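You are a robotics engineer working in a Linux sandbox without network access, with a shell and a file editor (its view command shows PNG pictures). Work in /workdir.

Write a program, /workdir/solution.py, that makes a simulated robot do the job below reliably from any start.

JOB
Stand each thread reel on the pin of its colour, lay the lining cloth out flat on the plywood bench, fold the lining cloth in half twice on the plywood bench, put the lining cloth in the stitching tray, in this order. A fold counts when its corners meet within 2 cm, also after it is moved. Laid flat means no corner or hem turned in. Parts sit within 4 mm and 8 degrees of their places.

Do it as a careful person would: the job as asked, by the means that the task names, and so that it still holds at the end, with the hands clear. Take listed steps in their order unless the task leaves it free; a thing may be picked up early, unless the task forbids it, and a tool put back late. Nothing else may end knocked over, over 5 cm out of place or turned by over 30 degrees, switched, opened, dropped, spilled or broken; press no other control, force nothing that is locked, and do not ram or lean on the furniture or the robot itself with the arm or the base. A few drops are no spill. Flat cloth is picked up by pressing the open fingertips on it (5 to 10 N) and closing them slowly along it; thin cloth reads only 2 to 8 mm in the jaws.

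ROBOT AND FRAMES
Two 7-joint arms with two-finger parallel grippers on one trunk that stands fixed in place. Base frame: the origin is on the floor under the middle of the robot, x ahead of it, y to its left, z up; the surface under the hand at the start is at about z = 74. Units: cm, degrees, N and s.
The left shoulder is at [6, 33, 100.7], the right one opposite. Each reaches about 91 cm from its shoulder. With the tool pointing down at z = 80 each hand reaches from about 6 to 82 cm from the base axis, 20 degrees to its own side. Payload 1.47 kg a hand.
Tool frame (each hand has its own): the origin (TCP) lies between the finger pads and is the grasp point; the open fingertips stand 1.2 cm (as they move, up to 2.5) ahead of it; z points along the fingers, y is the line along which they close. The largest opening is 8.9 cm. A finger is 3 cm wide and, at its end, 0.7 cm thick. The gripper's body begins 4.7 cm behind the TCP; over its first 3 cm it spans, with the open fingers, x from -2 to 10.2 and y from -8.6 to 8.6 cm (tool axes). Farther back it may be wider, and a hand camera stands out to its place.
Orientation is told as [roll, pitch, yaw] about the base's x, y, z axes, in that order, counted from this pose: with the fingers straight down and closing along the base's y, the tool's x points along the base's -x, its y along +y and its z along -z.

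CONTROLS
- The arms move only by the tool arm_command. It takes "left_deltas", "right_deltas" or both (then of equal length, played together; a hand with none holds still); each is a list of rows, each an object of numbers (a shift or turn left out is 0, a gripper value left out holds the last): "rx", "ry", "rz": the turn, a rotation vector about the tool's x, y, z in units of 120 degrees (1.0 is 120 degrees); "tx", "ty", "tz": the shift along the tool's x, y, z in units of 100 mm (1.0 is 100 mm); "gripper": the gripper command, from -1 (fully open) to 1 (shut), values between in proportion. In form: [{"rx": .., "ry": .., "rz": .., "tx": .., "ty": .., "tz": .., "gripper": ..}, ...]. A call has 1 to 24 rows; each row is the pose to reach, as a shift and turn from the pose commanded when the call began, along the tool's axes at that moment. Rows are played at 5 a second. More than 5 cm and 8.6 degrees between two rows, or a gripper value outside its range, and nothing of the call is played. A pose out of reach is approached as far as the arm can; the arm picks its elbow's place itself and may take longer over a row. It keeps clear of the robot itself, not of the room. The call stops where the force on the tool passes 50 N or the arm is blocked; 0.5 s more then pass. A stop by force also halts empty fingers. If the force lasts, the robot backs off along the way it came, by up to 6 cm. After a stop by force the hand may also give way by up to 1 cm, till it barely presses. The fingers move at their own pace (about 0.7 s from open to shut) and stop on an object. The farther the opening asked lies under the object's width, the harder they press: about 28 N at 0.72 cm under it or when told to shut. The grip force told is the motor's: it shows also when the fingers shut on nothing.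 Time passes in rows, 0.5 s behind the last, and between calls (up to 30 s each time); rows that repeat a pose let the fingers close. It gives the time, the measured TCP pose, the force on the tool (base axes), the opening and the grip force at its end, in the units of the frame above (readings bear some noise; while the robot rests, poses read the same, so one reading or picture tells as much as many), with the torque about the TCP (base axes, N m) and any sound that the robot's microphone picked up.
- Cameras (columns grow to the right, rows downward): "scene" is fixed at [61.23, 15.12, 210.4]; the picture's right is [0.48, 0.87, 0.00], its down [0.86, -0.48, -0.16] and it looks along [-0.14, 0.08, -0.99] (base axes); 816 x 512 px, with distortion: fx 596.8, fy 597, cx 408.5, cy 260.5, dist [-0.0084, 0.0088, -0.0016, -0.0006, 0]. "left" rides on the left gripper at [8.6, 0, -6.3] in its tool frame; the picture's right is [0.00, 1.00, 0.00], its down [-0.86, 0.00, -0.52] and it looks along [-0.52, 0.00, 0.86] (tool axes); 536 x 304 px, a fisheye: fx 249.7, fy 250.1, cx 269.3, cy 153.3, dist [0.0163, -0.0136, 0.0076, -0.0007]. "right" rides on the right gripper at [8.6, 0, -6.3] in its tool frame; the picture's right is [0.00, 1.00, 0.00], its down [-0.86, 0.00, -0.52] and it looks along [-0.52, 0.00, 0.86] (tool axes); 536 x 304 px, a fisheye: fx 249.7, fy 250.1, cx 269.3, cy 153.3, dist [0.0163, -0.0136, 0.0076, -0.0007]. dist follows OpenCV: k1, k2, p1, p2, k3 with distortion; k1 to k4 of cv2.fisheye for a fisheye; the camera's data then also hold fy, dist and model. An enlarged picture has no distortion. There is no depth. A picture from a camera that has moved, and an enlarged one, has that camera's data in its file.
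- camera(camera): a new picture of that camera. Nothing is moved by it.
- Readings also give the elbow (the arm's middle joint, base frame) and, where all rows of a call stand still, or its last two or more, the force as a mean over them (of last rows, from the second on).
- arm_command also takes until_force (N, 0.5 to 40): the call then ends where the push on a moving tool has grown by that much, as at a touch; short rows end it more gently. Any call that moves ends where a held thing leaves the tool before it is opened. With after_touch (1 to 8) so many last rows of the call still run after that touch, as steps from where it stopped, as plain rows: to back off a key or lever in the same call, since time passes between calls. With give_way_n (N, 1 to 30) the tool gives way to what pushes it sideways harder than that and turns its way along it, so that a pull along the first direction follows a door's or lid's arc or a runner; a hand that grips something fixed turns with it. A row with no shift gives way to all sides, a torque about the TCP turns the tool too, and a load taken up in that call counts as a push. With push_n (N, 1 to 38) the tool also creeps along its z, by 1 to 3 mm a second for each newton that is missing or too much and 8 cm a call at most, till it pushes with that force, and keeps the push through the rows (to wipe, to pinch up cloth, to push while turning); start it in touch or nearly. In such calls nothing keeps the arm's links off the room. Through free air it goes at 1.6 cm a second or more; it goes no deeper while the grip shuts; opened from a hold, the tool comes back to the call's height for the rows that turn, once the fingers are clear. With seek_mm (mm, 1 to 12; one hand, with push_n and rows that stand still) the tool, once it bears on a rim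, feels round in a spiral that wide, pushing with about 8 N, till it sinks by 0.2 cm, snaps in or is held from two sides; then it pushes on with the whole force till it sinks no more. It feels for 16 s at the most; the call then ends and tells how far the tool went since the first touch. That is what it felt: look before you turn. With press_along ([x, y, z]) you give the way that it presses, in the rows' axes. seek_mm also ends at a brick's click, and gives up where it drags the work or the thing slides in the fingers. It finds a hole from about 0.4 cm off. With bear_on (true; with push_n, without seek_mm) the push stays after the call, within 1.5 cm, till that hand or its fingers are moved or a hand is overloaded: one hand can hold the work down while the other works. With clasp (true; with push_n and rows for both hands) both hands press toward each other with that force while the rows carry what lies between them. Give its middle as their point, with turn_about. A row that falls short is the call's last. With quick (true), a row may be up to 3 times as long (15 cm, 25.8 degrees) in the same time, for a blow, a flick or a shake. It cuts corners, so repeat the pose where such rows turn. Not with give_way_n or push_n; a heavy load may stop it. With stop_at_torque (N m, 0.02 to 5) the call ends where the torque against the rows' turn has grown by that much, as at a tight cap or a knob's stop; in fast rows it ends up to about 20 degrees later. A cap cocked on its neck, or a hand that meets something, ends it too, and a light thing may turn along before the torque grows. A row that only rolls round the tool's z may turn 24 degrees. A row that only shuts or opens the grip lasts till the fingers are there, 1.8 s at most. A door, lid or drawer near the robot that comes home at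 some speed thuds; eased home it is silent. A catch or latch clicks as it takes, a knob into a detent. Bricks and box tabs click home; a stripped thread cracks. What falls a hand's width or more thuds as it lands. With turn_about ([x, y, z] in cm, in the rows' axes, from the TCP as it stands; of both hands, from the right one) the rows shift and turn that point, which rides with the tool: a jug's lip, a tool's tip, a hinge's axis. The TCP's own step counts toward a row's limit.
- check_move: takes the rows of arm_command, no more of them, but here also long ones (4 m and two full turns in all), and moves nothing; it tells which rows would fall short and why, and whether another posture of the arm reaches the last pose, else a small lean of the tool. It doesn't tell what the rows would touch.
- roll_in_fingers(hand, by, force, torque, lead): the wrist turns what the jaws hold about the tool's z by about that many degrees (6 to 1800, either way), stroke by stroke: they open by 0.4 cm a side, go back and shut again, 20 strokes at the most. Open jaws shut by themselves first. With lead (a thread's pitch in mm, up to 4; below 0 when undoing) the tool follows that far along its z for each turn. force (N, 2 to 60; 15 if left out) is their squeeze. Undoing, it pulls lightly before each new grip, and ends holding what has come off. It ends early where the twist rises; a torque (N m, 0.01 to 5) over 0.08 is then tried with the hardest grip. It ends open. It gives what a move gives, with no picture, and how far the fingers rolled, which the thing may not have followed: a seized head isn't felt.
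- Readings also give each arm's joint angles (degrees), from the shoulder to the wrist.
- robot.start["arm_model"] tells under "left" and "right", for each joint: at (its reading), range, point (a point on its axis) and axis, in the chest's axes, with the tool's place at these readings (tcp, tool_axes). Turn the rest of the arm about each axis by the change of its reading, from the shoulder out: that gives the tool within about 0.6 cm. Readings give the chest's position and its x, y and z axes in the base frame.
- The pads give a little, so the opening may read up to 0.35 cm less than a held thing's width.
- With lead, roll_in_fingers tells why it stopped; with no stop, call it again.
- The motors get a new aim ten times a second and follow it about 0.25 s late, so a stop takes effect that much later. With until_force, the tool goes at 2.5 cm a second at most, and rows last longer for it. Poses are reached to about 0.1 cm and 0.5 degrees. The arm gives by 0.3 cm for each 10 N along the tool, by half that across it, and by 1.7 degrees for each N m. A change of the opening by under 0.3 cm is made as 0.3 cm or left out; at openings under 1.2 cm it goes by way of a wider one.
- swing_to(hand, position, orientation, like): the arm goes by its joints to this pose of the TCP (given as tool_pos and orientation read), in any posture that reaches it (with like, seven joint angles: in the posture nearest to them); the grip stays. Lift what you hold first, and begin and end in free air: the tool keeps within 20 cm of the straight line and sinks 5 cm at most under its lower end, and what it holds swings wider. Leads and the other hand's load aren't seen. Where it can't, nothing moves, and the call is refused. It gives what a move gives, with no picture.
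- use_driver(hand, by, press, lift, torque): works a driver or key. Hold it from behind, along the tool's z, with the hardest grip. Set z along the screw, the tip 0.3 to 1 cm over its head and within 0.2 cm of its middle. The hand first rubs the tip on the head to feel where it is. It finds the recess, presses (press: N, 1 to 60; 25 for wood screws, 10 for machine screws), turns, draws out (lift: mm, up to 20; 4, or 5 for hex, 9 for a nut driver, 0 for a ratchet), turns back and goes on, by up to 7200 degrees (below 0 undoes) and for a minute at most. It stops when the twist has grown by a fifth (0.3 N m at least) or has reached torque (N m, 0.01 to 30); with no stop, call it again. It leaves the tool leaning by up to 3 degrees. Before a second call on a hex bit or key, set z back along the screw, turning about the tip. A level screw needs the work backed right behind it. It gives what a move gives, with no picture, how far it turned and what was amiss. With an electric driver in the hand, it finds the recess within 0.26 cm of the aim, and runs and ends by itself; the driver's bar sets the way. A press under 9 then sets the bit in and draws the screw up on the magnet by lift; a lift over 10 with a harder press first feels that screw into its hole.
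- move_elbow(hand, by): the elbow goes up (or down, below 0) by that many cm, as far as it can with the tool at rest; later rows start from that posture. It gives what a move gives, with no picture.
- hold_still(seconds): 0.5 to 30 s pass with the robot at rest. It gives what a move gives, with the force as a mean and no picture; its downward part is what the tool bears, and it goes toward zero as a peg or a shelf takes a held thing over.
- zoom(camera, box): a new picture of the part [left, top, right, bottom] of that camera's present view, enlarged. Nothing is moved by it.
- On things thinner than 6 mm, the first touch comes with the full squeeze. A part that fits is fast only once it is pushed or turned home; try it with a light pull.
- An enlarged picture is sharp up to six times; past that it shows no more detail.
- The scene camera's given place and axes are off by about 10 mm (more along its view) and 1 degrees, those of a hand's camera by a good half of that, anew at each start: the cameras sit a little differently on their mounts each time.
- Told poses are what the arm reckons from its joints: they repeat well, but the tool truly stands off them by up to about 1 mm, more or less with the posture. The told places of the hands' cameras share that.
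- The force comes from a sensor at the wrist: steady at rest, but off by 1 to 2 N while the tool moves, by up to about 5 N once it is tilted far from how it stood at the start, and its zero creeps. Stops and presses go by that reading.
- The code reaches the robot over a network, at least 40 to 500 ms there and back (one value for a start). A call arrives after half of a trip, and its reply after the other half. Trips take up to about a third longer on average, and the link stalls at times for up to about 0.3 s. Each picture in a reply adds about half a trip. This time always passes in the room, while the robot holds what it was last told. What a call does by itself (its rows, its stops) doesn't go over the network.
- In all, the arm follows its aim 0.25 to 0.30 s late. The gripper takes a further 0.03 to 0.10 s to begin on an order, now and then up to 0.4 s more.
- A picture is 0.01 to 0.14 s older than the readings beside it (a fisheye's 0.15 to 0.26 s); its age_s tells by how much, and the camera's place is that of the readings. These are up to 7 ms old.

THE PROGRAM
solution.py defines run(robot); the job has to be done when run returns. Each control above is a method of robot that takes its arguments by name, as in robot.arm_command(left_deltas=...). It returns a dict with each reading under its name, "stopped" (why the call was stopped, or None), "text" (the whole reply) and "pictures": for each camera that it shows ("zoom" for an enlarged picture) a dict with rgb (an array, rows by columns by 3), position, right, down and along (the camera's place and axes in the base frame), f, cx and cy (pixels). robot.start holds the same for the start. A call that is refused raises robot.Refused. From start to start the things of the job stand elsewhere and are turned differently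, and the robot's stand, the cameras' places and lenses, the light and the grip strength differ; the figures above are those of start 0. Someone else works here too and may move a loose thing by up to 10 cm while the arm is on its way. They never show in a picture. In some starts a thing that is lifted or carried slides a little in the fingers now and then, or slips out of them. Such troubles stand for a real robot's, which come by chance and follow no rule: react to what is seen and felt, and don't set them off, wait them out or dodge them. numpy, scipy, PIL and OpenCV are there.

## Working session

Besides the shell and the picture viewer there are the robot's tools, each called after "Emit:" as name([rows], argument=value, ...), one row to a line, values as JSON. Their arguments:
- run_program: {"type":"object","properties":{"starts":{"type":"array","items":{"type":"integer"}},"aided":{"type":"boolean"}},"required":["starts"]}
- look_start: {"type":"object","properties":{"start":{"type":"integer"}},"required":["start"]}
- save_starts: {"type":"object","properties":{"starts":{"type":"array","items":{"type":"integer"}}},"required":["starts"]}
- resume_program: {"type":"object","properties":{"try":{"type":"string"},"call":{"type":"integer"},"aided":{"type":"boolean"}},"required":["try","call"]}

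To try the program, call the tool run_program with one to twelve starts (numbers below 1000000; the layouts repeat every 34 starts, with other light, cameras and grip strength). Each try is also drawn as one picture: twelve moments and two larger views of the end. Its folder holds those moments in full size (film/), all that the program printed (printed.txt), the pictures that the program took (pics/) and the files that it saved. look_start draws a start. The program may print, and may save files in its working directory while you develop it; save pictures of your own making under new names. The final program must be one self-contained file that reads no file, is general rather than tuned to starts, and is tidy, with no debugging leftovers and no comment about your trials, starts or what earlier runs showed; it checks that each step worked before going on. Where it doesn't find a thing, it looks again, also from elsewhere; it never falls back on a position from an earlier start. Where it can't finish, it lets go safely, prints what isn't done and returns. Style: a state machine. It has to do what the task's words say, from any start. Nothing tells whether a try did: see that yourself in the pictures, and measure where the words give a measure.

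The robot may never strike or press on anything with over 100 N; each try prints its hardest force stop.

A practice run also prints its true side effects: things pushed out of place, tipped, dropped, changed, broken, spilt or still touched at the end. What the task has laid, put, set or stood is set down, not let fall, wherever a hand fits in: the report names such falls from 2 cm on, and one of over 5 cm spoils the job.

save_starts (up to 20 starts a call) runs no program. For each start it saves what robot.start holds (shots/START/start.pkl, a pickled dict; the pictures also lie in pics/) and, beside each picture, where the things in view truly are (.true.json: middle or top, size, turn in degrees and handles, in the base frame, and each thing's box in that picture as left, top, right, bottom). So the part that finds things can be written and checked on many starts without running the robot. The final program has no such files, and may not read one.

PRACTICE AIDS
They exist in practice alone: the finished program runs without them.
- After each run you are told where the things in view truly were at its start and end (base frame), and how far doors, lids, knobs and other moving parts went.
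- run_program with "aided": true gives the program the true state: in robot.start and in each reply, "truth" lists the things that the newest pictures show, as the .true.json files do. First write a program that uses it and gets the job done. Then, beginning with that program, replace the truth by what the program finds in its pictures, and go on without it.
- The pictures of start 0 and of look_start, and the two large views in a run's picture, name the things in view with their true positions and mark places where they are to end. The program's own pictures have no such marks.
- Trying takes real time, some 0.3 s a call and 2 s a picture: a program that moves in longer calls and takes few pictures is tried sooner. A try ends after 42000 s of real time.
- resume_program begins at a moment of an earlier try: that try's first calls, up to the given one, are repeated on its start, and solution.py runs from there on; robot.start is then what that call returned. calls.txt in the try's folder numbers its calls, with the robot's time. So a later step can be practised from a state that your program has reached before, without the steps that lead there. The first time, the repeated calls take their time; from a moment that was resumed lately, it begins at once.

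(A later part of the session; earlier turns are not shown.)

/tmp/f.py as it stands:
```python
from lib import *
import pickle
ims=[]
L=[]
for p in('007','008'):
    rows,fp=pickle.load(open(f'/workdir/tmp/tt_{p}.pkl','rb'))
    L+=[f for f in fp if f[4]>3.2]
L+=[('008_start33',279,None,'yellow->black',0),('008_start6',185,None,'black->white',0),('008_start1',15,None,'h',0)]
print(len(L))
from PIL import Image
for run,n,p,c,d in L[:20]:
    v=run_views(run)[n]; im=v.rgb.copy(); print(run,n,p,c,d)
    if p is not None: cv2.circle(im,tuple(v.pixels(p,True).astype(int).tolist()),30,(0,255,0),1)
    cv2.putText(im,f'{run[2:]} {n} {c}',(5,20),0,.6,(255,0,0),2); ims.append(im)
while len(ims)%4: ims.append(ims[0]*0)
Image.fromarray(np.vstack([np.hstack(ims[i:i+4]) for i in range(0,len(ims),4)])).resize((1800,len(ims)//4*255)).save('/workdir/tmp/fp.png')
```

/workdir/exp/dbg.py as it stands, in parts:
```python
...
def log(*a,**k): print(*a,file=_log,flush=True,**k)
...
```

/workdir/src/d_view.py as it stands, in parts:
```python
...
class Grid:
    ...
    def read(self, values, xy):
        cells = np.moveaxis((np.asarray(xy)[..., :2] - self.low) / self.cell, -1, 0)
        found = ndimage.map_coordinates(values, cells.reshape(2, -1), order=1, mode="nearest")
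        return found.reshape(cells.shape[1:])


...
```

View /workdir/tmp/b.png

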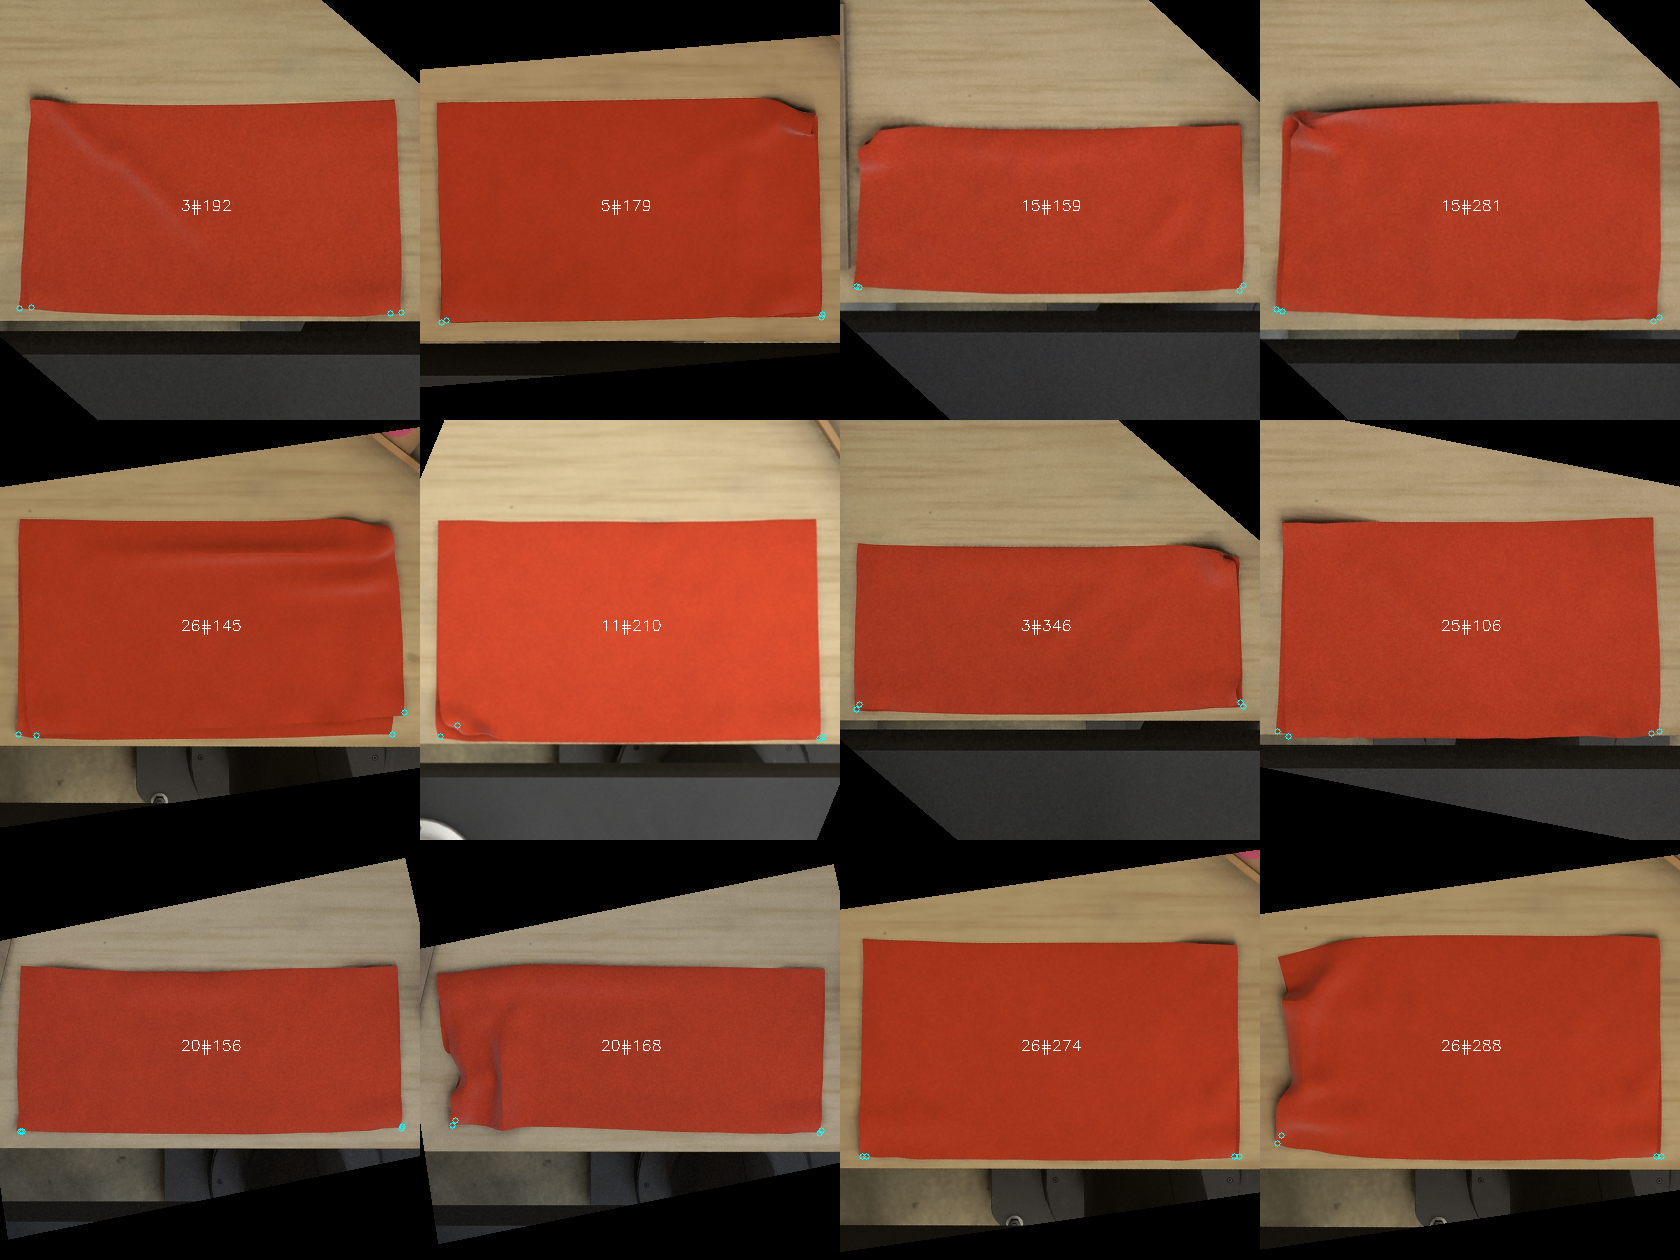

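View /workdir/tmp/a.png

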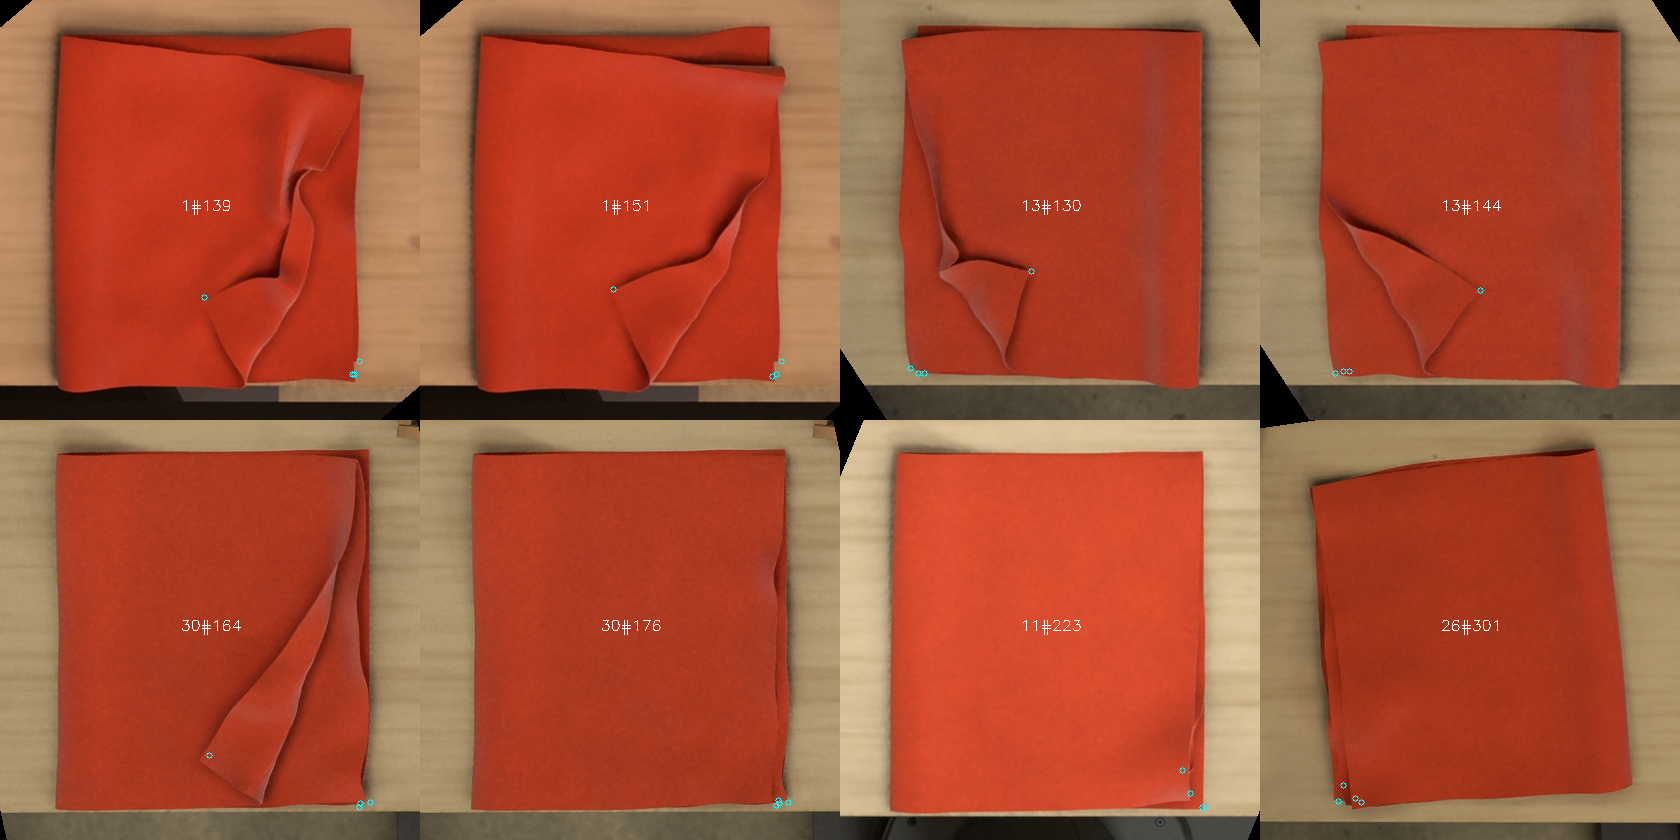

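```bash
cd /workdir; cat > dev/f2o.py <<'E'
import sys,re,glob,numpy as np
out=[]
for d in sorted(glob.glob('/workdir/runs/*_start*')):
    try: L=open(d+'/log.txt').read().split('\n')
    except: continue
    st='';prev=None;pend=None;w1=None
    for l in L:
        if l.startswith('STATE'): st=l.split()[1]
        if l.startswith('  PINCH') and st=='fold_once': w1=l.split()[-1]
        if l.startswith('  PINCH') and st=='fold_again':
            m=re.search(r'PINCH (\w+) spot \[(.*?)\] in (\S+) ridge (\S+) open (\S+) F (\S+) h(\S+) lean \[(.*)\] -> w (\S+)',l)
            pend=m if m and m[4]=='False' else None
        if l.startswith('  LOOK'):
            m=re.search(r'#(\d+) area (\d+) sides \[(.*?)\] uneven (\S+) folds (\S+) stuck \d+ (.*)',l)
            if not m: continue
            t=eval(m[6])
            if pend and prev and t:
                C=np.array(t[1]); S=np.linalg.norm(C[:,None]-C,axis=2).max()
                out.append((float(pend[9]),f"{d.split('/')[-1]:12} #{prev[1]:3} wid {min(map(float,prev[3].split())):.1f} {pend[1][0]} o {pend[5][:3]} F {pend[6]} lean {pend[8]:9} w1 {w1} W {pend[9]:4} -> {m[2]} S {S:.1f}"))
            pend=None; prev=m
for o in sorted(out): print(o[1])
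E
python dev/f2o.py; python dev/f2s.py 104 | cut -c1-200
```

```text
089_start28  #437 wid 18.5 l o 5.9 F 20.0 lean -7. -0.   w1 0.19 W 0.19 -> 785 S 43.6
089_start5   #155 wid 21.5 l o 5.9 F 20.0 lean -7. -0.   w1 0.19 W 0.19 -> 784 S 37.2
089_start5   #167 wid 20.5 l o 5.9 F 20.0 lean -7.  0.   w1 0.19 W 0.19 -> 773 S 37.5
074_start65  #187 wid 20.8 r o 5.9 F 20.0 lean  0. -0.   w1 0.23 W 0.2  -> 778 S 38.5
089_start12  #245 wid 20.8 r o 5.9 F 20.0 lean  0. -0.   w1 0.21 W 0.21 -> 787 S 38.2
089_start1   #206 wid 21.6 l o 5.9 F 20.0 lean -7. -0.   w1 0.18 W 0.22 -> 786 S 37.9
089_start12  #121 wid 18.4 r o 5.9 F 20.0 lean  0. -0.   w1 0.21 W 0.23 -> 768 S 42.9
104_start26  #274 wid 21.6 r o 5.9 F 20.0 lean  0. -0.   w1 0.2 W 0.23 -> 789 S 37.5
074_start18  #193 wid 21.3 l o 5.9 F 20.0 lean 0. 0.     w1 0.2 W 0.24 -> 775 S 37.0
074_start23  #385 wid 21.6 r o 5.9 F 20.0 lean 0. 0.     w1 0.2 W 0.26 -> 779 S 37.4
089_start4   #198 wid 21.7 l o 5.9 F 20.0 lean 0. 0.     w1 0.26 W 0.26 -> 803 S 37.0
089_start4   #210 wid 21.1 l o 5.9 F 20.0 lean 7. 0.     w1 0.26 W 0.29 -> 781 S 36.9
104_start20  #156 wid 18.5 l o 5.9 F 20.0 lean  0. -0.   w1 0.21 W 0.29 -> 786 S 41.7
074_start27  #256 wid 21.6 l o 5.9 F 20.0 lean 16. -0.   w1 0.19 W 0.35 -> 421 S 2.1
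089_start28  #136 wid 18.3 l o 5.9 F 20.0 lean -7.  0.   w1 0.26 W 0.35 -> 400 S 5.9
104_start13  #117 wid 21.5 l o 5.9 F 20.0 lean -7. -0.   w1 0.2 W 0.35 -> 398 S 9.6
104_start26  #288 wid 20.8 l o 5.9 F 20.0 lean -7. -0.   w1 0.2 W 0.35 -> 412 S 2.2
089_start12  #259 wid 21.1 l o 5.9 F 20.0 lean -7. -0.   w1 0.21 W 0.39 -> 412 S 2.1
104_start8   #187 wid 21.6 l o 5.9 F 20.0 lean -7.  0.   w1 0.24 W 0.39 -> 413 S 1.6
074_start65  #333 wid 18.4 r o 5.9 F 20.0 lean 7. 2.     w1 0.59 W 0.4  -> 403 S 7.1
074_start9   #122 wid 18.2 l o 5.9 F 20.0 lean  0. -0.   w1 0.24 W 0.4  -> 394 S 7.2
078_start9   #4   wid 18.2 l o 5.9 F 20.0 lean  0. -0.   w1 None W 0.4  -> 403 S 0.7
104_start25  #106 wid 21.4 r o 5.9 F 20.0 lean -16.   1. w1 0.22 W 0.4  -> 416 S 0.8
104_start25  #293 wid 21.3 l o 5.9 F 20.0 lean -16.  -0. w1 0.22 W 0.4  -> 416 S 1.1
104_start30  #151 wid 21.4 l o 5.9 F 20.0 lean -16.   0. w1 0.2 W 0.4  -> 409 S 10.2
074_start32  #164 wid 21.4 l o 5.9 F 20.0 lean 0. 0.     w1 0.18 W 0.41 -> 410 S 1.4
104_start11  #210 wid 21.6 l o 5.9 F 20.0 lean -16.   0. w1 0.19 W 0.41 -> 411 S 3.1
104_start32  #128 wid 21.5 l o 5.1 F 20.0 lean -16.   0. w1 0.18 W 0.41 -> 411 S 1.1
089_start23  #190 wid 21.5 r o 5.1 F 20.0 lean 0. 0.     w1 0.2 W 0.43 -> 412 S 1.6
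081_start9   #4   wid 18.2 l o 5.9 F 20.0 lean -7. -0.   w1 None W 0.44 -> 406 S 2.0
082_start9   #4   wid 18.2 l o 5.9 F 20.0 lean -7. -0.   w1 None W 0.44 -> 404 S 1.9
104_start13  #238 wid 21.5 l o 5.9 F 20.0 lean -7. -0.   w1 0.2 W 0.44 -> 411 S 0.7
065_start54  #2   wid 21.7 l o 5.9 F 20.0 lean  0. -0.   w1 None W 0.45 -> 416 S 1.2
089_start27  #292 wid 21.6 l o 5.9 F 20.0 lean -7. -0.   w1 0.19 W 0.45 -> 405 S 0.9
089_start4   #324 wid 21.3 l o 5.9 F 20.0 lean 0. 0.     w1 0.19 W 0.45 -> 412 S 1.1
074_start37  #192 wid 21.6 l o 5.9 F 20.0 lean  0. -0.   w1 0.21 W 0.48 -> 419 S 1.3
089_start7   #258 wid 18.6 r o 5.9 F 20.0 lean 0. 0.     w1 0.21 W 0.49 -> 403 S 1.6
089_start32  #191 wid 21.6 l o 5.1 F 20.0 lean -16.   0. w1 0.18 W 0.52 -> 413 S 1.2
075_start9   #4   wid 18.2 l o 5.9 F 20.0 lean  0. -0.   w1 None W 0.53 -> 402 S 0.9
079_start9   #4   wid 18.2 l o 5.9 F 20.0 lean  0. -0.   w1 None W 0.53 -> 400 S 8.3
080_start9   #4   wid 18.2 l o 5.9 F 20.0 lean -7. -0.   w1 None W 0.53 -> 409 S 2.0
083_start9   #4   wid 18.2 l o 5.9 F 20.0 lean -7. -0.   w1 None W 0.53 -> 411 S 1.9
084_start9   #4   wid 18.2 l o 5.9 F 20.0 lean -7. -0.   w1 None W 0.53 -> 413 S 1.8
089_start1   #218 wid 20.6 l o 5.9 F 20.0 lean -7. -0.   w1 0.18 W 0.55 -> 408 S 1.9
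104_start1   #125 wid 20.8 r o 5.9 F 20.0 lean -7.  0.   w1 0.18 W 0.55 -> 406 S 10.5
074_start5   #203 wid 21.5 l o 5.9 F 20.0 lean 0. 0.     w1 0.19 W 0.56 -> 389 S 7.0
077_start9   #4   wid 18.2 l o 5.9 F 20.0 lean  0. -0.   w1 None W 0.59 -> 404 S 0.7
074_start18  #205 wid 20.5 l o 5.9 F 20.0 lean  0. -0.   w1 0.2 W 0.6  -> 385 S 13.0
089_start18  #169 wid 20.8 l o 5.1 F 20.0 lean  0. -0.   w1 0.4 W 0.6  -> 411 S 1.0
089_start33  #135 wid 17.6 l o 5.9 F 20.0 lean  0. -0.   w1 0.21 W 0.66 -> 406 S 1.4
074_start12  #280 wid 21.6 l o 5.9 F 20.0 lean 0. 0.     w1 0.21 W 0.69 -> 414 S 1.0
074_start65  #201 wid 20.6 l o 5.9 F 20.0 lean 0. 0.     w1 0.23 W 1.44 -> 545 S 28.5
104 26 #274 r in -91 o 5.9 lean  0. -0.   W 0.23 depth [3.9 4.3] z [0.1 0.1] Fz 11 Fu 2.4 cop 1.1 side -0.7 moved [2.5 2.2]
104  3 #346 l in -91 o 5.9 lean -16.   0. W 0.29 depth [4.2 3.9] z [0.1 0.3] Fz 24 Fu 0.3 cop -0.5 side 0.7 moved [2.  2.2]
104 20 #156 l in -91 o 5.9 lean  0. -0.   W 0.29 depth [3.9 4.2] z [0.1 0.6] Fz 18 Fu -0.7 cop -0.1 side 0.4 moved [2.4 2.1]
104 13 #117 l in  90 o 5.9 lean -7. -0.   W 0.35 depth [4.3 3.9] z [0.1 0.8] Fz 14 Fu 2.2 cop 0.5 side -1.4 moved [3.  2.1]
104 26 #288 l in  90 o 5.9 lean -7. -0.   W 0.35 depth [4.5 4. ] z [0.1 0.2] Fz 15 Fu 2.8 cop 1.2 side -1.0 moved [2.7 2.4]
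104  8 #187 l in -91 o 5.9 lean -7.  0.   W 0.39 depth [4.1 3.9] z [0.4 0.5] Fz 20 Fu -1.8 cop -0.9 side 1.5 moved [1.7 1.8]
104 25 #106 r in -92 o 5.9 lean -16.   1. W 0.4  depth [3.3 4.5] z [0.1 0.1] Fz 14 Fu 2.7 cop 0.9 side 0.8 moved [1.3 1.6]
104 25 #293 l in  91 o 5.9 lean -16.  -0. W 0.4  depth [4.6 4.1] z [0.1 0.7] Fz 15 Fu 3.6 cop 1.4 side -0.9 moved [1.9 1.7]
104 30 #151 l in -90 o 5.9 lean -16.   0. W 0.4  depth [4.7 4.2] z [0.1 0.7] Fz 19 Fu -1.5 cop -1.3 side 0.6 moved [1.4 1.4]
104 11 #210 l in -91 o 5.9 lean -16.   0. W 0.41 depth [4.  2.3] z [0.1 0.2] Fz 23 Fu 0.0 cop -0.5 side 1.1 moved [1.5 1.2]
104 32 #128 l in -91 o 5.1 lean -16.   0. W 0.41 depth [4.5 4.3] z [0.1 0.2] Fz 18 Fu 1.4 cop 0.1 side 0.7 moved [1.5 1.6]
104 13 #238 l in  91 o 5.9 lean -7. -0.   W 0.44 depth [3.9 4.5] z [0.6 0.6] Fz 15 Fu 2.6 cop 1.9 side -1.3 moved [1.6 1.4]
104  1 #125 r in -91 o 5.9 lean -7.  0.   W 0.55 depth [4.3 3.7] z [0.1 0.2] Fz 12 Fu 2.8 cop 1.3 side 1.6 moved [1.6 1.2]
```

```bash
cd /workdir; python dev/f2s.py 089 | cut -c1-200; grep -n "def moment" -A8 src/c_body.py; grep -n "def touching" -A10 src/b_arm.py; grep -n "def tip_ahead" -A5 src/b_arm.py; for x in 26:274 20:156 13:117 13:238 1:125; do echo $x; grep -A22 "LOOK #${x#*:} " runs/104_start${x%:*}/log.txt | grep -v "^      C" | sed -E 's/\[[0-9.]+s real[^]]*\]//' | grep -E " 7[4-7]\.[0-9]+ *\] h" | cut -c1-170; done
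```

```text
089  5 #155 l in  91 o 5.9 lean -7. -0.   W 0.19 depth [4.2 4.5] z [0.1 0.6] Fz 14 Fu 3.2 cop 1.7 side -1.2 moved [4.9 3. ]
089  5 #167 l in  89 o 5.9 lean -7.  0.   W 0.19 depth [5.5 3.6] z [0.1 0.3] Fz 13 Fu 3.2 cop 1.4 side -0.9 moved [1.5 1. ]
089 28 #437 l in -90 o 5.9 lean -7. -0.   W 0.19 depth [4.5 4.3] z [0.3 0.3] Fz 21 Fu 0.3 cop 0.1 side 1.0 moved [2.2 4.1]
089 12 #245 r in -91 o 5.9 lean  0. -0.   W 0.21 depth [3.4 4.4] z [0.1 0.1] Fz 11 Fu 2.8 cop 1.1 side 1.1 moved [3.  3.1]
089  1 #206 l in  92 o 5.9 lean -7. -0.   W 0.22 depth [3.9 4.5] z [0.1 0.5] Fz 15 Fu 3.3 cop 1.2 side -0.7 moved [1.5 2.2]
089 12 #121 r in -91 o 5.9 lean  0. -0.   W 0.23 depth [4.2 4.4] z [0.1 0.2] Fz 12 Fu 3.1 cop 0.7 side 0.5 moved [4.9 2.7]
089  4 #198 l in  91 o 5.9 lean 0. 0.     W 0.26 depth [4.  3.9] z [0.3 1.1] Fz 17 Fu 3.1 cop 1.9 side 0.4 moved [2.2 1.7]
089  4 #210 l in  90 o 5.9 lean 7. 0.     W 0.29 depth [4.7 4.3] z [0.4 1.3] Fz 18 Fu 2.3 cop 1.8 side 1.2 moved [1.5 1.4]
089 28 #136 l in -91 o 5.9 lean -7.  0.   W 0.35 depth [1.9 4.6] z [0.1 0.1] Fz 23 Fu -0.3 cop -0.4 side 1.4 moved [1.  2.4]
089 12 #259 l in  91 o 5.9 lean -7. -0.   W 0.39 depth [4.7 3.4] z [0.1 1.1] Fz 13 Fu 3.0 cop 1.0 side -1.3 moved [2.3 2.6]
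089 23 #190 r in -84 o 5.1 lean 0. 0.     W 0.43 depth [3.9 4.4] z [0.4 0.6] Fz 12 Fu 1.8 cop -1.8 side 0.3 moved [1.6 1.7]
089  4 #324 l in  91 o 5.9 lean 0. 0.     W 0.45 depth [4.2 4.1] z [0.6 0.7] Fz 17 Fu 2.6 cop 1.4 side 0.8 moved [1.7 1.4]
089 27 #292 l in  91 o 5.9 lean -7. -0.   W 0.45 depth [4.3 3.4] z [0.4 0.7] Fz 13 Fu 2.9 cop 0.8 side -1.2 moved [1.8 1.9]
089  7 #258 r in  92 o 5.9 lean 0. 0.     W 0.49 depth [4.3 4.2] z [0.1 0.2] Fz 19 Fu -2.4 cop -1.2 side 0.6 moved [2.  1.9]
089 32 #191 l in -91 o 5.1 lean -16.   0. W 0.52 depth [4.4 3.7] z [0.1 0.2] Fz 19 Fu 1.6 cop 0.1 side 0.7 moved [1.5 1.6]
089  1 #218 l in -90 o 5.9 lean -7. -0.   W 0.55 depth [3.7 4.4] z [0.4 0.5] Fz 22 Fu -0.7 cop -1.1 side 1.1 moved [1.8 1.8]
089 18 #169 l in -91 o 5.1 lean  0. -0.   W 0.6  depth [4.4 3.6] z [0.1 0.2] Fz 19 Fu 1.4 cop -3.6 side 0.3 moved [1.2 1.5]
089 33 #135 l in -91 o 5.9 lean  0. -0.   W 0.66 depth [4.  3.7] z [0.1 0.2] Fz 21 Fu -1.0 cop -0.1 side -0.4 moved [2.4 1.8]
103:    def moment(self, hand):
104-        """The bench's upward force on a hand, times the way from under the TCP to where it bears, in N cm."""
105-        torque = 100 * np.array(self.readings[hand + "_wrist_torque"])
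106-        return across(torque + np.cross((self.pose(hand).pos[2] - BENCH_Z) * UP, self.force(hand)))
107-
108-    def joints(self, hand):
109-        return np.array(self.readings[hand + "_joint angles"], float)
110-
111-    def pose(self, hand):
66:    def touching(self, point, opening=0.0):
67-        """The same turn, with the fingertips over a point and their lowest corner at its height."""
68-        x, y, z = self.axes.T
69-        return self.to(point + (1.5 * abs(x[2]) + (opening / 2 + 0.7) * abs(y[2])) * UP - tip_ahead(opening) * z)
70-
71-    def turned(self, angle, about):
72-        """Turned about an upright line through a point."""
73-        turn = turning(angle * UP)
74-        return Pose(about + turn @ (self.pos - about), self.heading + angle, tuple(turn[:2, :2] @ self.lean))
75-
76-    def leaning(self, by):
92:def tip_ahead(opening):
93-    """How far the fingertips stand ahead of the TCP; they swing on links of 5.5 cm."""
94-    return np.sqrt(5.5 ** 2 - (np.asarray(opening) / 2 - 0.9) ** 2) - 3.0
95-
96-
97-class Arm:
26:274
  #279  arm_c  R [36.47 29.9  76.2 ] h-1 l[-0. -1.] w5.89 F[-0.3 -0.2  2.4] T[ 0.04 -0.   -0.01]
  #280  arm_c  R [36.49 30.01 76.14] h-1 l[-0. -1.] w6.0 F[-1.  -2.5 11. ] T[-0.15 -0.08 -0.01]
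  #281  arm_c  R [36.36 27.05 76.68] h-1 l[-0. -5.] w0.23 F[-0.1  0.   0.3] T[0.   0.01 0.  ]
  #282  arm_c  R [36.4  27.05 76.59] h-1 l[-0. -3.] w0.23 F[-0.1 -1.5  5.1] T[-0.04 -0.04 -0.  ]
  #283  arm_c  R [36.43 27.17 76.58] h-1 l[-0. -3.] w0.23 F[-1.2 -3.4 11. ] T[-0.09 -0.1  -0.02]
20:156
  #159  arm_c {'until_force': 15.0} L [35.75 32.47 77.99] h-1 l[-0. -1.] w5.93 F[ 0.4 -0.6  0.5] T[ 0.1  -0.05  0.01]
  #160  arm_c  L [35.75 32.36 76.22] h-1 l[ 0. -1.] w5.95 F[-1.8 -0.2  5.6] T[ 0.1  -0.01 -0.  ]
  #161  arm_c  L [35.71 32.36 76.13] h-0 l[ 0. -1.] w6.24 F[-6.7  0.2 18.7] T[ 0.13 -0.13 -0.01]
  #162  arm_c  L [35.71 29.51 76.69] h-0 l[ 0. -4.] w0.29 F[ 0.  -0.6  2.1] T[ 0.09 -0.    0.03]
  #163  arm_c  L [35.7  29.49 76.66] h-1 l[ 0. -3.] w0.29 F[-1.7 -0.2  9.6] T[ 0.09 -0.03  0.01]
  #164  arm_c  L [35.75 29.47 76.66] h-1 l[ 0. -3.] w0.29 F[ 2.7 -0.3  5.7] T[ 0.03 -0.04  0.03]
13:117
  #121  arm_c  L [35.96 -5.74 76.31] h0 l[-7.  1.] w5.87 F[ 0.3 -0.6  1.5] T[-0.02  0.03  0.01]
  #122  arm_c  L [35.97 -5.85 76.22] h0 l[-7.  1.] w6.05 F[-3.   2.  14.6] T[ 0.16  0.15 -0.03]
  #123  arm_c  L [35.9  -2.89 76.81] h0 l[-7.  5.] w0.35 F[ 0.  -0.3  0.3] T[0.03 0.03 0.  ]
  #125  arm_c {'until_force': 15.0} L [36.03 27.26 77.36] h-1 l[ -7. -30.] w0.35 F[-0.3 -0.3  1.8] T[0.01 0.08 0.02]
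13:238
  #242  arm_c  L [35.93 -4.89 76.33] h1 l[-7.  1.] w5.92 F[-0.2  0.   2.4] T[ 0.09  0.12 -0.  ]
  #243  arm_c  L [35.96 -4.98 76.25] h1 l[-7.  1.] w6.07 F[-3.8  2.4 14.8] T[ 0.32  0.2  -0.09]
  #244  arm_c  L [35.89 -2.08 76.82] h1 l[-7.  5.] w0.44 F[-0.4 -0.2  0.3] T[0.04 0.08 0.01]
  #246  arm_c {'until_force': 15.0} L [35.84 28.31 77.34] h-1 l[ -7. -30.] w0.4 F[-0.5  0.2  1. ] T[0.04 0.12 0.02]
1:125
  #130  arm_c  R [30.88 25.5  76.31] h-1 l[-7. -1.] w5.88 F[-0.7 -0.7  2.9] T[ 0.02  0.07 -0.02]
  #131  arm_c  R [30.9  25.59 76.23] h-1 l[-7. -1.] w6.03 F[-1.7 -2.6 12.3] T[-0.24  0.11  0.04]
  #132  arm_c  R [30.89 22.68 76.78] h-1 l[-7. -5.] w0.55 F[0.1 0.3 0.4] T[-0.03  0.   -0.02]
  #134  arm_c {'until_force': 15.0} R [30.54 -7.49 77.33] h3 l[-7. 29.] w0.41 F[-0.3  0.5  0.9] T[0.01 0.01 0.  ]
  #135  arm_c  R [30.42 -7.97 77.96] h3 l[-7. 30.] w2.96 F[-0.4  0.   0.1] T[ 0.04  0.05 -0.01]
```

```bash
cd /workdir; cat exp/wlib.py exp/slib.py | cut -c1-260; ls -t exp | head -20; for f in w1 w2 w3 w4; do echo "--- $f"; cat exp/$f.py | cut -c1-220; done
```

```text
from PIL import Image
_shots=[]
def _add(r,tag):
    s=min(400/r.shape[1],300/r.shape[0]); im=np.zeros((300,400,3),np.uint8); r=cv2.resize(r,None,fx=s,fy=s,interpolation=cv2.INTER_AREA)[:300,:400]; im[:r.shape[0],:r.shape[1]]=r
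    cv2.putText(im,tag,(4,16),0,.5,(255,255,0),1); _shots.append(im); sheet()
def snap(j,hand,tag='',box=(148,110,388,290)):
    r=j.body.call('zoom',camera=hand,box=list(box))['pictures']['zoom']['rgb']; _add(np.clip(255*(r/255.)**.8,0,255).astype(np.uint8),tag)
def snap_at(j,hand,point,tag='',half=60):
    v=j.place.view(hand,j.body.call('camera',camera=hand)['pictures'][hand]); c=v.pixels(np.array(point,float),anywhere=True); c=np.clip(c,[half*4/3,half],[535-half*4/3,303-half])
    snap(j,hand,tag,[int(x) for x in(c[0]-half*4/3,c[1]-half,c[0]+half*4/3,c[1]+half)])
def snap_scene(j,tag=''):
    c=j.cloth.rim; _add(j.place.look_closer(at(c[::5,None]+4*spokes(8),74.)).picture['rgb'],tag)
def sheet(n=4):
    s=_shots+[0*_shots[0]]*(-len(_shots)%n)
    Image.fromarray(np.vstack([np.hstack(s[k:k+n]) for k in range(0,len(s),n)])).save('sheet.png')
def CT(j): return np.array(cloth_truth(j.body)['own_corners'])
def note(j,tag):
    C=CT(j); log('NOTE',tag,f'S {length(C[:,None]-C).max():.1f}',' '.join(','.join(f'{v:.1f}' for v in c) for c in C),cloth_truth(j.body)['top_z'],[j.body.opening(h) for h in HANDS])
def scooping(turn,spot,z,opening):
    """the lower finger's tip at a spot"""
    y=turn.axes[:,1]; y=y*np.sign(y[2])
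    return turn.touching(at(spot+opening/2*y[:2],z),opening)
def goto(j,hand,poses,opening=6.):
    r=j.body.best_route(hand,[(k,p if isinstance(p,list) else [p]) for k,p in enumerate(poses)],opening,j.place.blocks()); j.body.travel(r,j.place.overall(80.)); return r
def ruck(j,hand,spot,sweep,op,to,force):
    b=j.body; pinch=Pinch(spot,sweep,op,force,most_tilt=7)
    R=j.cloth_routes({hand:j.pinch_options(hand,[pinch],way(0.),lambda p,t:[(0.,[])])}); j.approach(R); turn=R[0].note[1]
    aims,heights=j.press({hand:R[0].note},{hand:op}); z=heights[hand]
    steps=[(o,z) for o in(op,*np.linspace(op,to,round(1.5+1.6*(op-to))),to)]+[(to+.4,z+.8),(to+1.,z+2.),(to+1.5,z+4.),(to+1.5,z+7.),(to+1.5,z+10)]
    b.check(b.play({hand:[(pinch.pose(turn,o,h),o) for o,h in steps]},aims))
def strokes(j,grips,plan,rise,tags=True):
    """plan: for each hand the (from,to) openings of its strokes"""
    b=j.body; aims,heights=j.press(grips,{h:plan[h][0][0] for h in grips}); tracks={}
    n=len(next(iter(plan.values())))
    for k in range(n):
        for h,(pinch,turn) in grips.items():
            op,to=plan[h][k]; z=heights[h]; steps=[]
            if k: was=plan[h][k-1][1]; steps=[(was,BENCH_Z+.3),(was+.5,BENCH_Z+.9),((was+op)/2,BENCH_Z+1.1),(op,BENCH_Z+1.1),(op,BENCH_Z+1.1),(op,BENCH_Z+.4),(op,z)]
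            steps+=[(o,z) for o in(op,*np.linspace(op,to,8),to)]
            tracks[h]=[(pinch.pose(turn,o,y),o) for o,y in steps]
        b.check(b.play(tracks,aims)); aims={h:t[-1][0] for h,t in tracks.items()}
        if tags: snap(j,'right',f'stroke {k}',(168,130,368,280)); note(j,'stroke')
    for h,(pinch,turn) in grips.items():
        to=plan[h][-1][1]; tracks[h]=[(pinch.pose(turn,o,BENCH_Z+y),o) for o,y in[(to,.3),(to,rise),(to,rise),*[(o,rise) for o in np.linspace(to,0,6)],(0,rise),(0,rise)]]
    b.check(b.play(tracks,aims)); j.holding=dict(grips)
    if tags: snap(j,'right','shut',(168,130,368,280)); snap(j,'left','shut',(168,130,368,280)); note(j,'shut')

def look(j,tag):
    nxt=j.enter(j.look_at_cloth); note(j,tag); snap_scene(j,tag); return nxt
def about_anchor(turn,anchor,inward,opening,cant):
    pose=turn.leaning(cant*inward); y=pose.axes[:,1]; y=y*np.sign(y[:2]@inward)
    return pose.to(anchor-opening/2*y-tip_ahead(opening)*pose.axes[:,2])
def push(j,over=2.1,force=4.):
    C=j.cloth.corners; M=side_middles(C); k=int(np.argmin(M[:,0])); along=unit(C[k-1]-C[k-2]); inward=unit(M[k-2]-M[k])
    dist=M[k][0]-(j.place.corner[0]-over); gap=1.2
    pinch=Pinch(M[k-2]+(1.5+gap)*inward,along,8.,force,most_tilt=7)
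    R=cheapest(j.cloth_routes({h:j.slide_options(h,[pinch],-(dist/inward[0]+gap)*inward)}) for h in HANDS)
    j.slide(R)
def scoop(j,depth=3.6,cant=28.,force=6.,lean=30.,back_cant=0.):
    b=j.body; C=j.cloth.corners; M=side_middles(C); k=int(np.argmin(M[:,0])); u=across(unit(C[k-3]-C[k])); span=length(M[k-2]-M[k])
    A=at(M[k]+depth*u,BENCH_Z+.3); c=math.cos(math.radians(cant)); o0=(depth+.8)*c; o1=(depth-.3)*c
    bay=j.place.tray.place(TRAY_BAY); hang=span-depth+1.5; R=None
    for _,back,gate,quarter in sorted(j.entries(A[:2],-u),key=lambda e:length(e[2]-A[:2])+25*(e[3]==1)):
        half,over=TRAY_BAY_HALF[quarter%2],(SEATED_TOP_Z if quarter==1 else TRAY_RIM_Z)+6.5
        goal=bay-(half-depth-min(3.,2*half-span-2.5))*back; plans=[]
        path=[(gate-2*back,SEATED_TOP_Z+hang,0.),(gate-2*back,BENCH_Z+hang+.5,10.),(gate-9*back,over+3,lean),(bay+(half-6.5)*back,over+1,lean),(goal+2.5*back,TRAY_FLOOR_Z+4.,lean),(goal,TRAY_FLOOR_Z+1.,lean)]
        for h in HANDS:
            opts=[]
            for side,tilt,other in itertools.product((90,-90),(0,10,-10,20,-20),(0,1)):
                turn=b.arm[h].unwound(Pose.tilted(A,bearing(u)+side,0.)); sw=wrap(bearing(-back)-bearing(-u)); sw-=360*np.sign(sw)*other
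                if tilt: continue
                g=about_anchor(turn,A,u,o0,cant); up=about_anchor(turn,A,u,0.,0.)
                keys=[g.shifted([3.,0,0]).at_height(TRAVEL_Z),g.shifted(-3*g.axes[:,2]),g,up,up.shifted(at(1.*u,5.)),up.shifted(at(6*u,hang)),up.shifted(at(8*u,hang+7.))]
                keys+=[Pose(A,turn.heading+sw,tuple(-l*back)).touching(at(p,z)) for p,z,l in path]
                opened=keys[-1].touching(at(goal+0*back,TRAY_FLOOR_Z+1.),3.)
                opts.append((abs(sw)/20,keys+[opened,opened.at_height(TRAVEL_Z)],turn))
            plans.append(j.cloth_routes({h:opts}))
        R=cheapest(plans)
        if R: break
    if not R: log('NOTE no route'); return
    r,=R; h=r.hand; turn=r.note; K=r.keys; j.place.park(OTHER[h]); j.place.go(r)
    b.move({h:K[1],'open':{h:o0}}); free=b.force(h)[2]; b.move({h:K[2]},speed=4.); log('NOTE push',b.force(h)[2]-free); snap(j,h,'down')
    A2=A-UP*ARM_GIVE*max(force-(b.force(h)[2]-free),-5)
    def rows(a,bb,n,A=A2): return [(about_anchor(turn,A,u,o,cc),o) for o,cc in np.linspace(a,bb,n)]
    t=rows((o0,cant),(o0,cant),2)+rows((o0,cant),(o1,cant),4)+rows((o1,cant),(o1,back_cant),7)
    b.check(b.play({h:t},{h:K[2]})); snap(j,h,f'upright F{b.force(h)[2]-free:.0f}'); note(j,'upright')
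    t2=rows((o1,back_cant),(.8,0),7)+rows((.5,0),(0,0),4,A+.2*UP)
    b.check(b.play({h:t2},{h:t[-1][0]})); snap(j,h,f'w{b.opening(h)}'); note(j,'shut'); j.holding={h:None}
    b.attempt({h:K[4],'speed':6.},*[{h:p} for p in K[5:7]],speed=10.); snap(j,h,'hang',(108,40,428,280)); note(j,'hang')
    b.attempt(*[{h:p} for p in K[7:-2]],speed=10.); snap(j,h,'in',(108,40,428,280)); note(j,'in')
    j.release({h:K[-3]},{h:K[-2]},3.)
x12.py
q.py
queue.txt
u4.py
u3.py
dbg.py
res.py
u2.py
u1.py
v7.py
v6.py
v5.py
v4.py
v3.py
slib.py
v2.py
v1.py
wlib.py
w4.py
olib.py
--- w1
def experiment(name,j):
    b=j.body; p=j.place; j.cloth=p.cloth_outline(); note(j,'start')
    ends,half=j.middle_line(way(0.)); line=unit(ends[1]-ends[0]); N=ends[0]; log('NOTE',ends,half)
    p.look_at('left',at(N,75.),turn=-0,tilt=55,distance=24) if 0 else 0
    ruck(j,'right',N+1.5*line,across(line),8.6,4.,12.); note(j,'ruck')
    T=[b.arm['right'].unwound(Pose(at(N,74),bearing(line)+s,tuple(50*line))) for s in(90,-90)]
    r=goto(j,'right',[[scooping(t,N-4*line,80.,6.),scooping(t,N-3*line,74.3,6.)] for t in T]); t=r.keys[0]
    b.move({'right':scooping(t,N-3*line,74.3,6.),'open':{'right':6.}},until_force=8); snap(j,'right','before'); note(j,'before')
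    b.move({'right':scooping(t,N+2*line,74.3,6.)},speed=3.); snap(j,'right','in'); note(j,'in')
    b.check(b.play({'right':[(scooping(t,N+2*line,74.3+.1*(6-o),o),o) for o in(*np.linspace(6,0,9),0,0,0)]})); snap(j,'right','shut'); note(j,'shut')
    b.move({'right':b.pose('right').raised(8.)},speed=6.); snap(j,'right','up'); note(j,'up')
    v=p.look_at('left',at(N,80.),tilt=40,distance=25); snap_at(j,'left',at(N,80.),'left')
--- w2
def strokes(j,grips,plan,rise,tags=True):
    """plan: for each hand the (from,to) openings of its strokes"""
    grips=dict(grips); b=j.body; aims,heights=j.press(grips,{h:plan[h][0][0] for h in grips}); tracks={}
    n=len(next(iter(plan.values())))
    for k in range(n):
        for h,(pinch,turn) in grips.items():
            op,to=plan[h][k]; z=heights[h]; steps=[]
            if k: was=plan[h][k-1][1]; steps=[(was,BENCH_Z+.3),(was+.5,BENCH_Z+.9),((was+op)/2,BENCH_Z+1.1),(op,BENCH_Z+1.1),(op,BENCH_Z+1.1),(op,BENCH_Z+.4),(op,z)]
            steps+=[(o,z) for o in(op,*np.linspace(op,to,8),to)]
            tracks[h]=[(pinch.pose(turn,o,y),o) for o,y in steps]
        b.check(b.play(tracks,aims)); aims={h:t[-1][0] for h,t in tracks.items()}
        if tags: note(j,'stroke')
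        for h,(pinch,turn) in list(grips.items()):
            off=(b.pose(h).tips[:2]-pinch.spot)@pinch.sweep; log('NOTE off',h,round(off,2)); grips[h]=(replace(pinch,spot=pinch.spot+off*pinch.sweep),turn)
    for steps in (lambda to:[(to,.3),(to+.4,rise),(to+.4,rise)],lambda to:[*[(o,rise) for o in np.linspace(to,0,7)],(0,rise),(0,rise)]):
        for h,(pinch,turn) in grips.items():
            tracks[h]=[(pinch.pose(turn,o,BENCH_Z+y),o) for o,y in steps(plan[h][-1][1])]
        r=b.play(tracks,aims); aims=None; note(j,'up')
        if r['stopped']: log('NOTE stop',r['stopped'][:80])
    j.holding=dict(grips)
    if tags: snap(j,'right','shut',(168,130,368,280)); snap(j,'left','shut',(168,130,368,280)); note(j,'shut')
def experiment(name,j):
    b=j.body; p=j.place; j.cloth=p.cloth_outline(); note(j,'start'); j.folds=1; j.crease=way(0.)
    plan=Q['plan']; bite=sum(a-c for a,c in plan)/2+plan[-1][1]/2-Q['rise']*.5-.6
    Pinch.bite=property(lambda s:bite)
    j.pinch=lambda grips:strokes(j,grips,dict.fromkeys(grips,plan),Q['rise'])
    P.update(op=plan[0][0],inset=1.5,force=10.,farforce=10.,draped=Q.get('draped',True))
    td=j.trail_down
    def trail_down(routes,speed):
        *hung,touch,drag,low,down,_,_=legs(routes,2)
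        b.move(*hung,{'wait':1.},speed=14.); note(j,'hung'); snap(j,'right','hung',(108,40,428,280))
        b.move(touch,drag,low,speed=speed); note(j,'low'); b.move(down,until_force=TOUCH); note(j,'down'); snap(j,'right','down',(108,40,428,280))
    j.trail_down=trail_down
    j.drag_routes=lambda *a:True
    j.fold_again(); note(j,'end'); j.cloth=p.cloth_outline(); snap_scene(j,'end')
--- w3
def experiment(name,j):
    j.folds=1; j.crease=way(0.)
    for t in Q['trials']: pinch_trial(j,*t,pics=True); note(j,'after')
--- w4
def experiment(name,j):
    j.folds=1; j.cloth=j.place.cloth_outline(); k=int(np.argmin(side_middles(j.cloth.corners)[:,1]))
    end_grasp(j,k,**Q)
```

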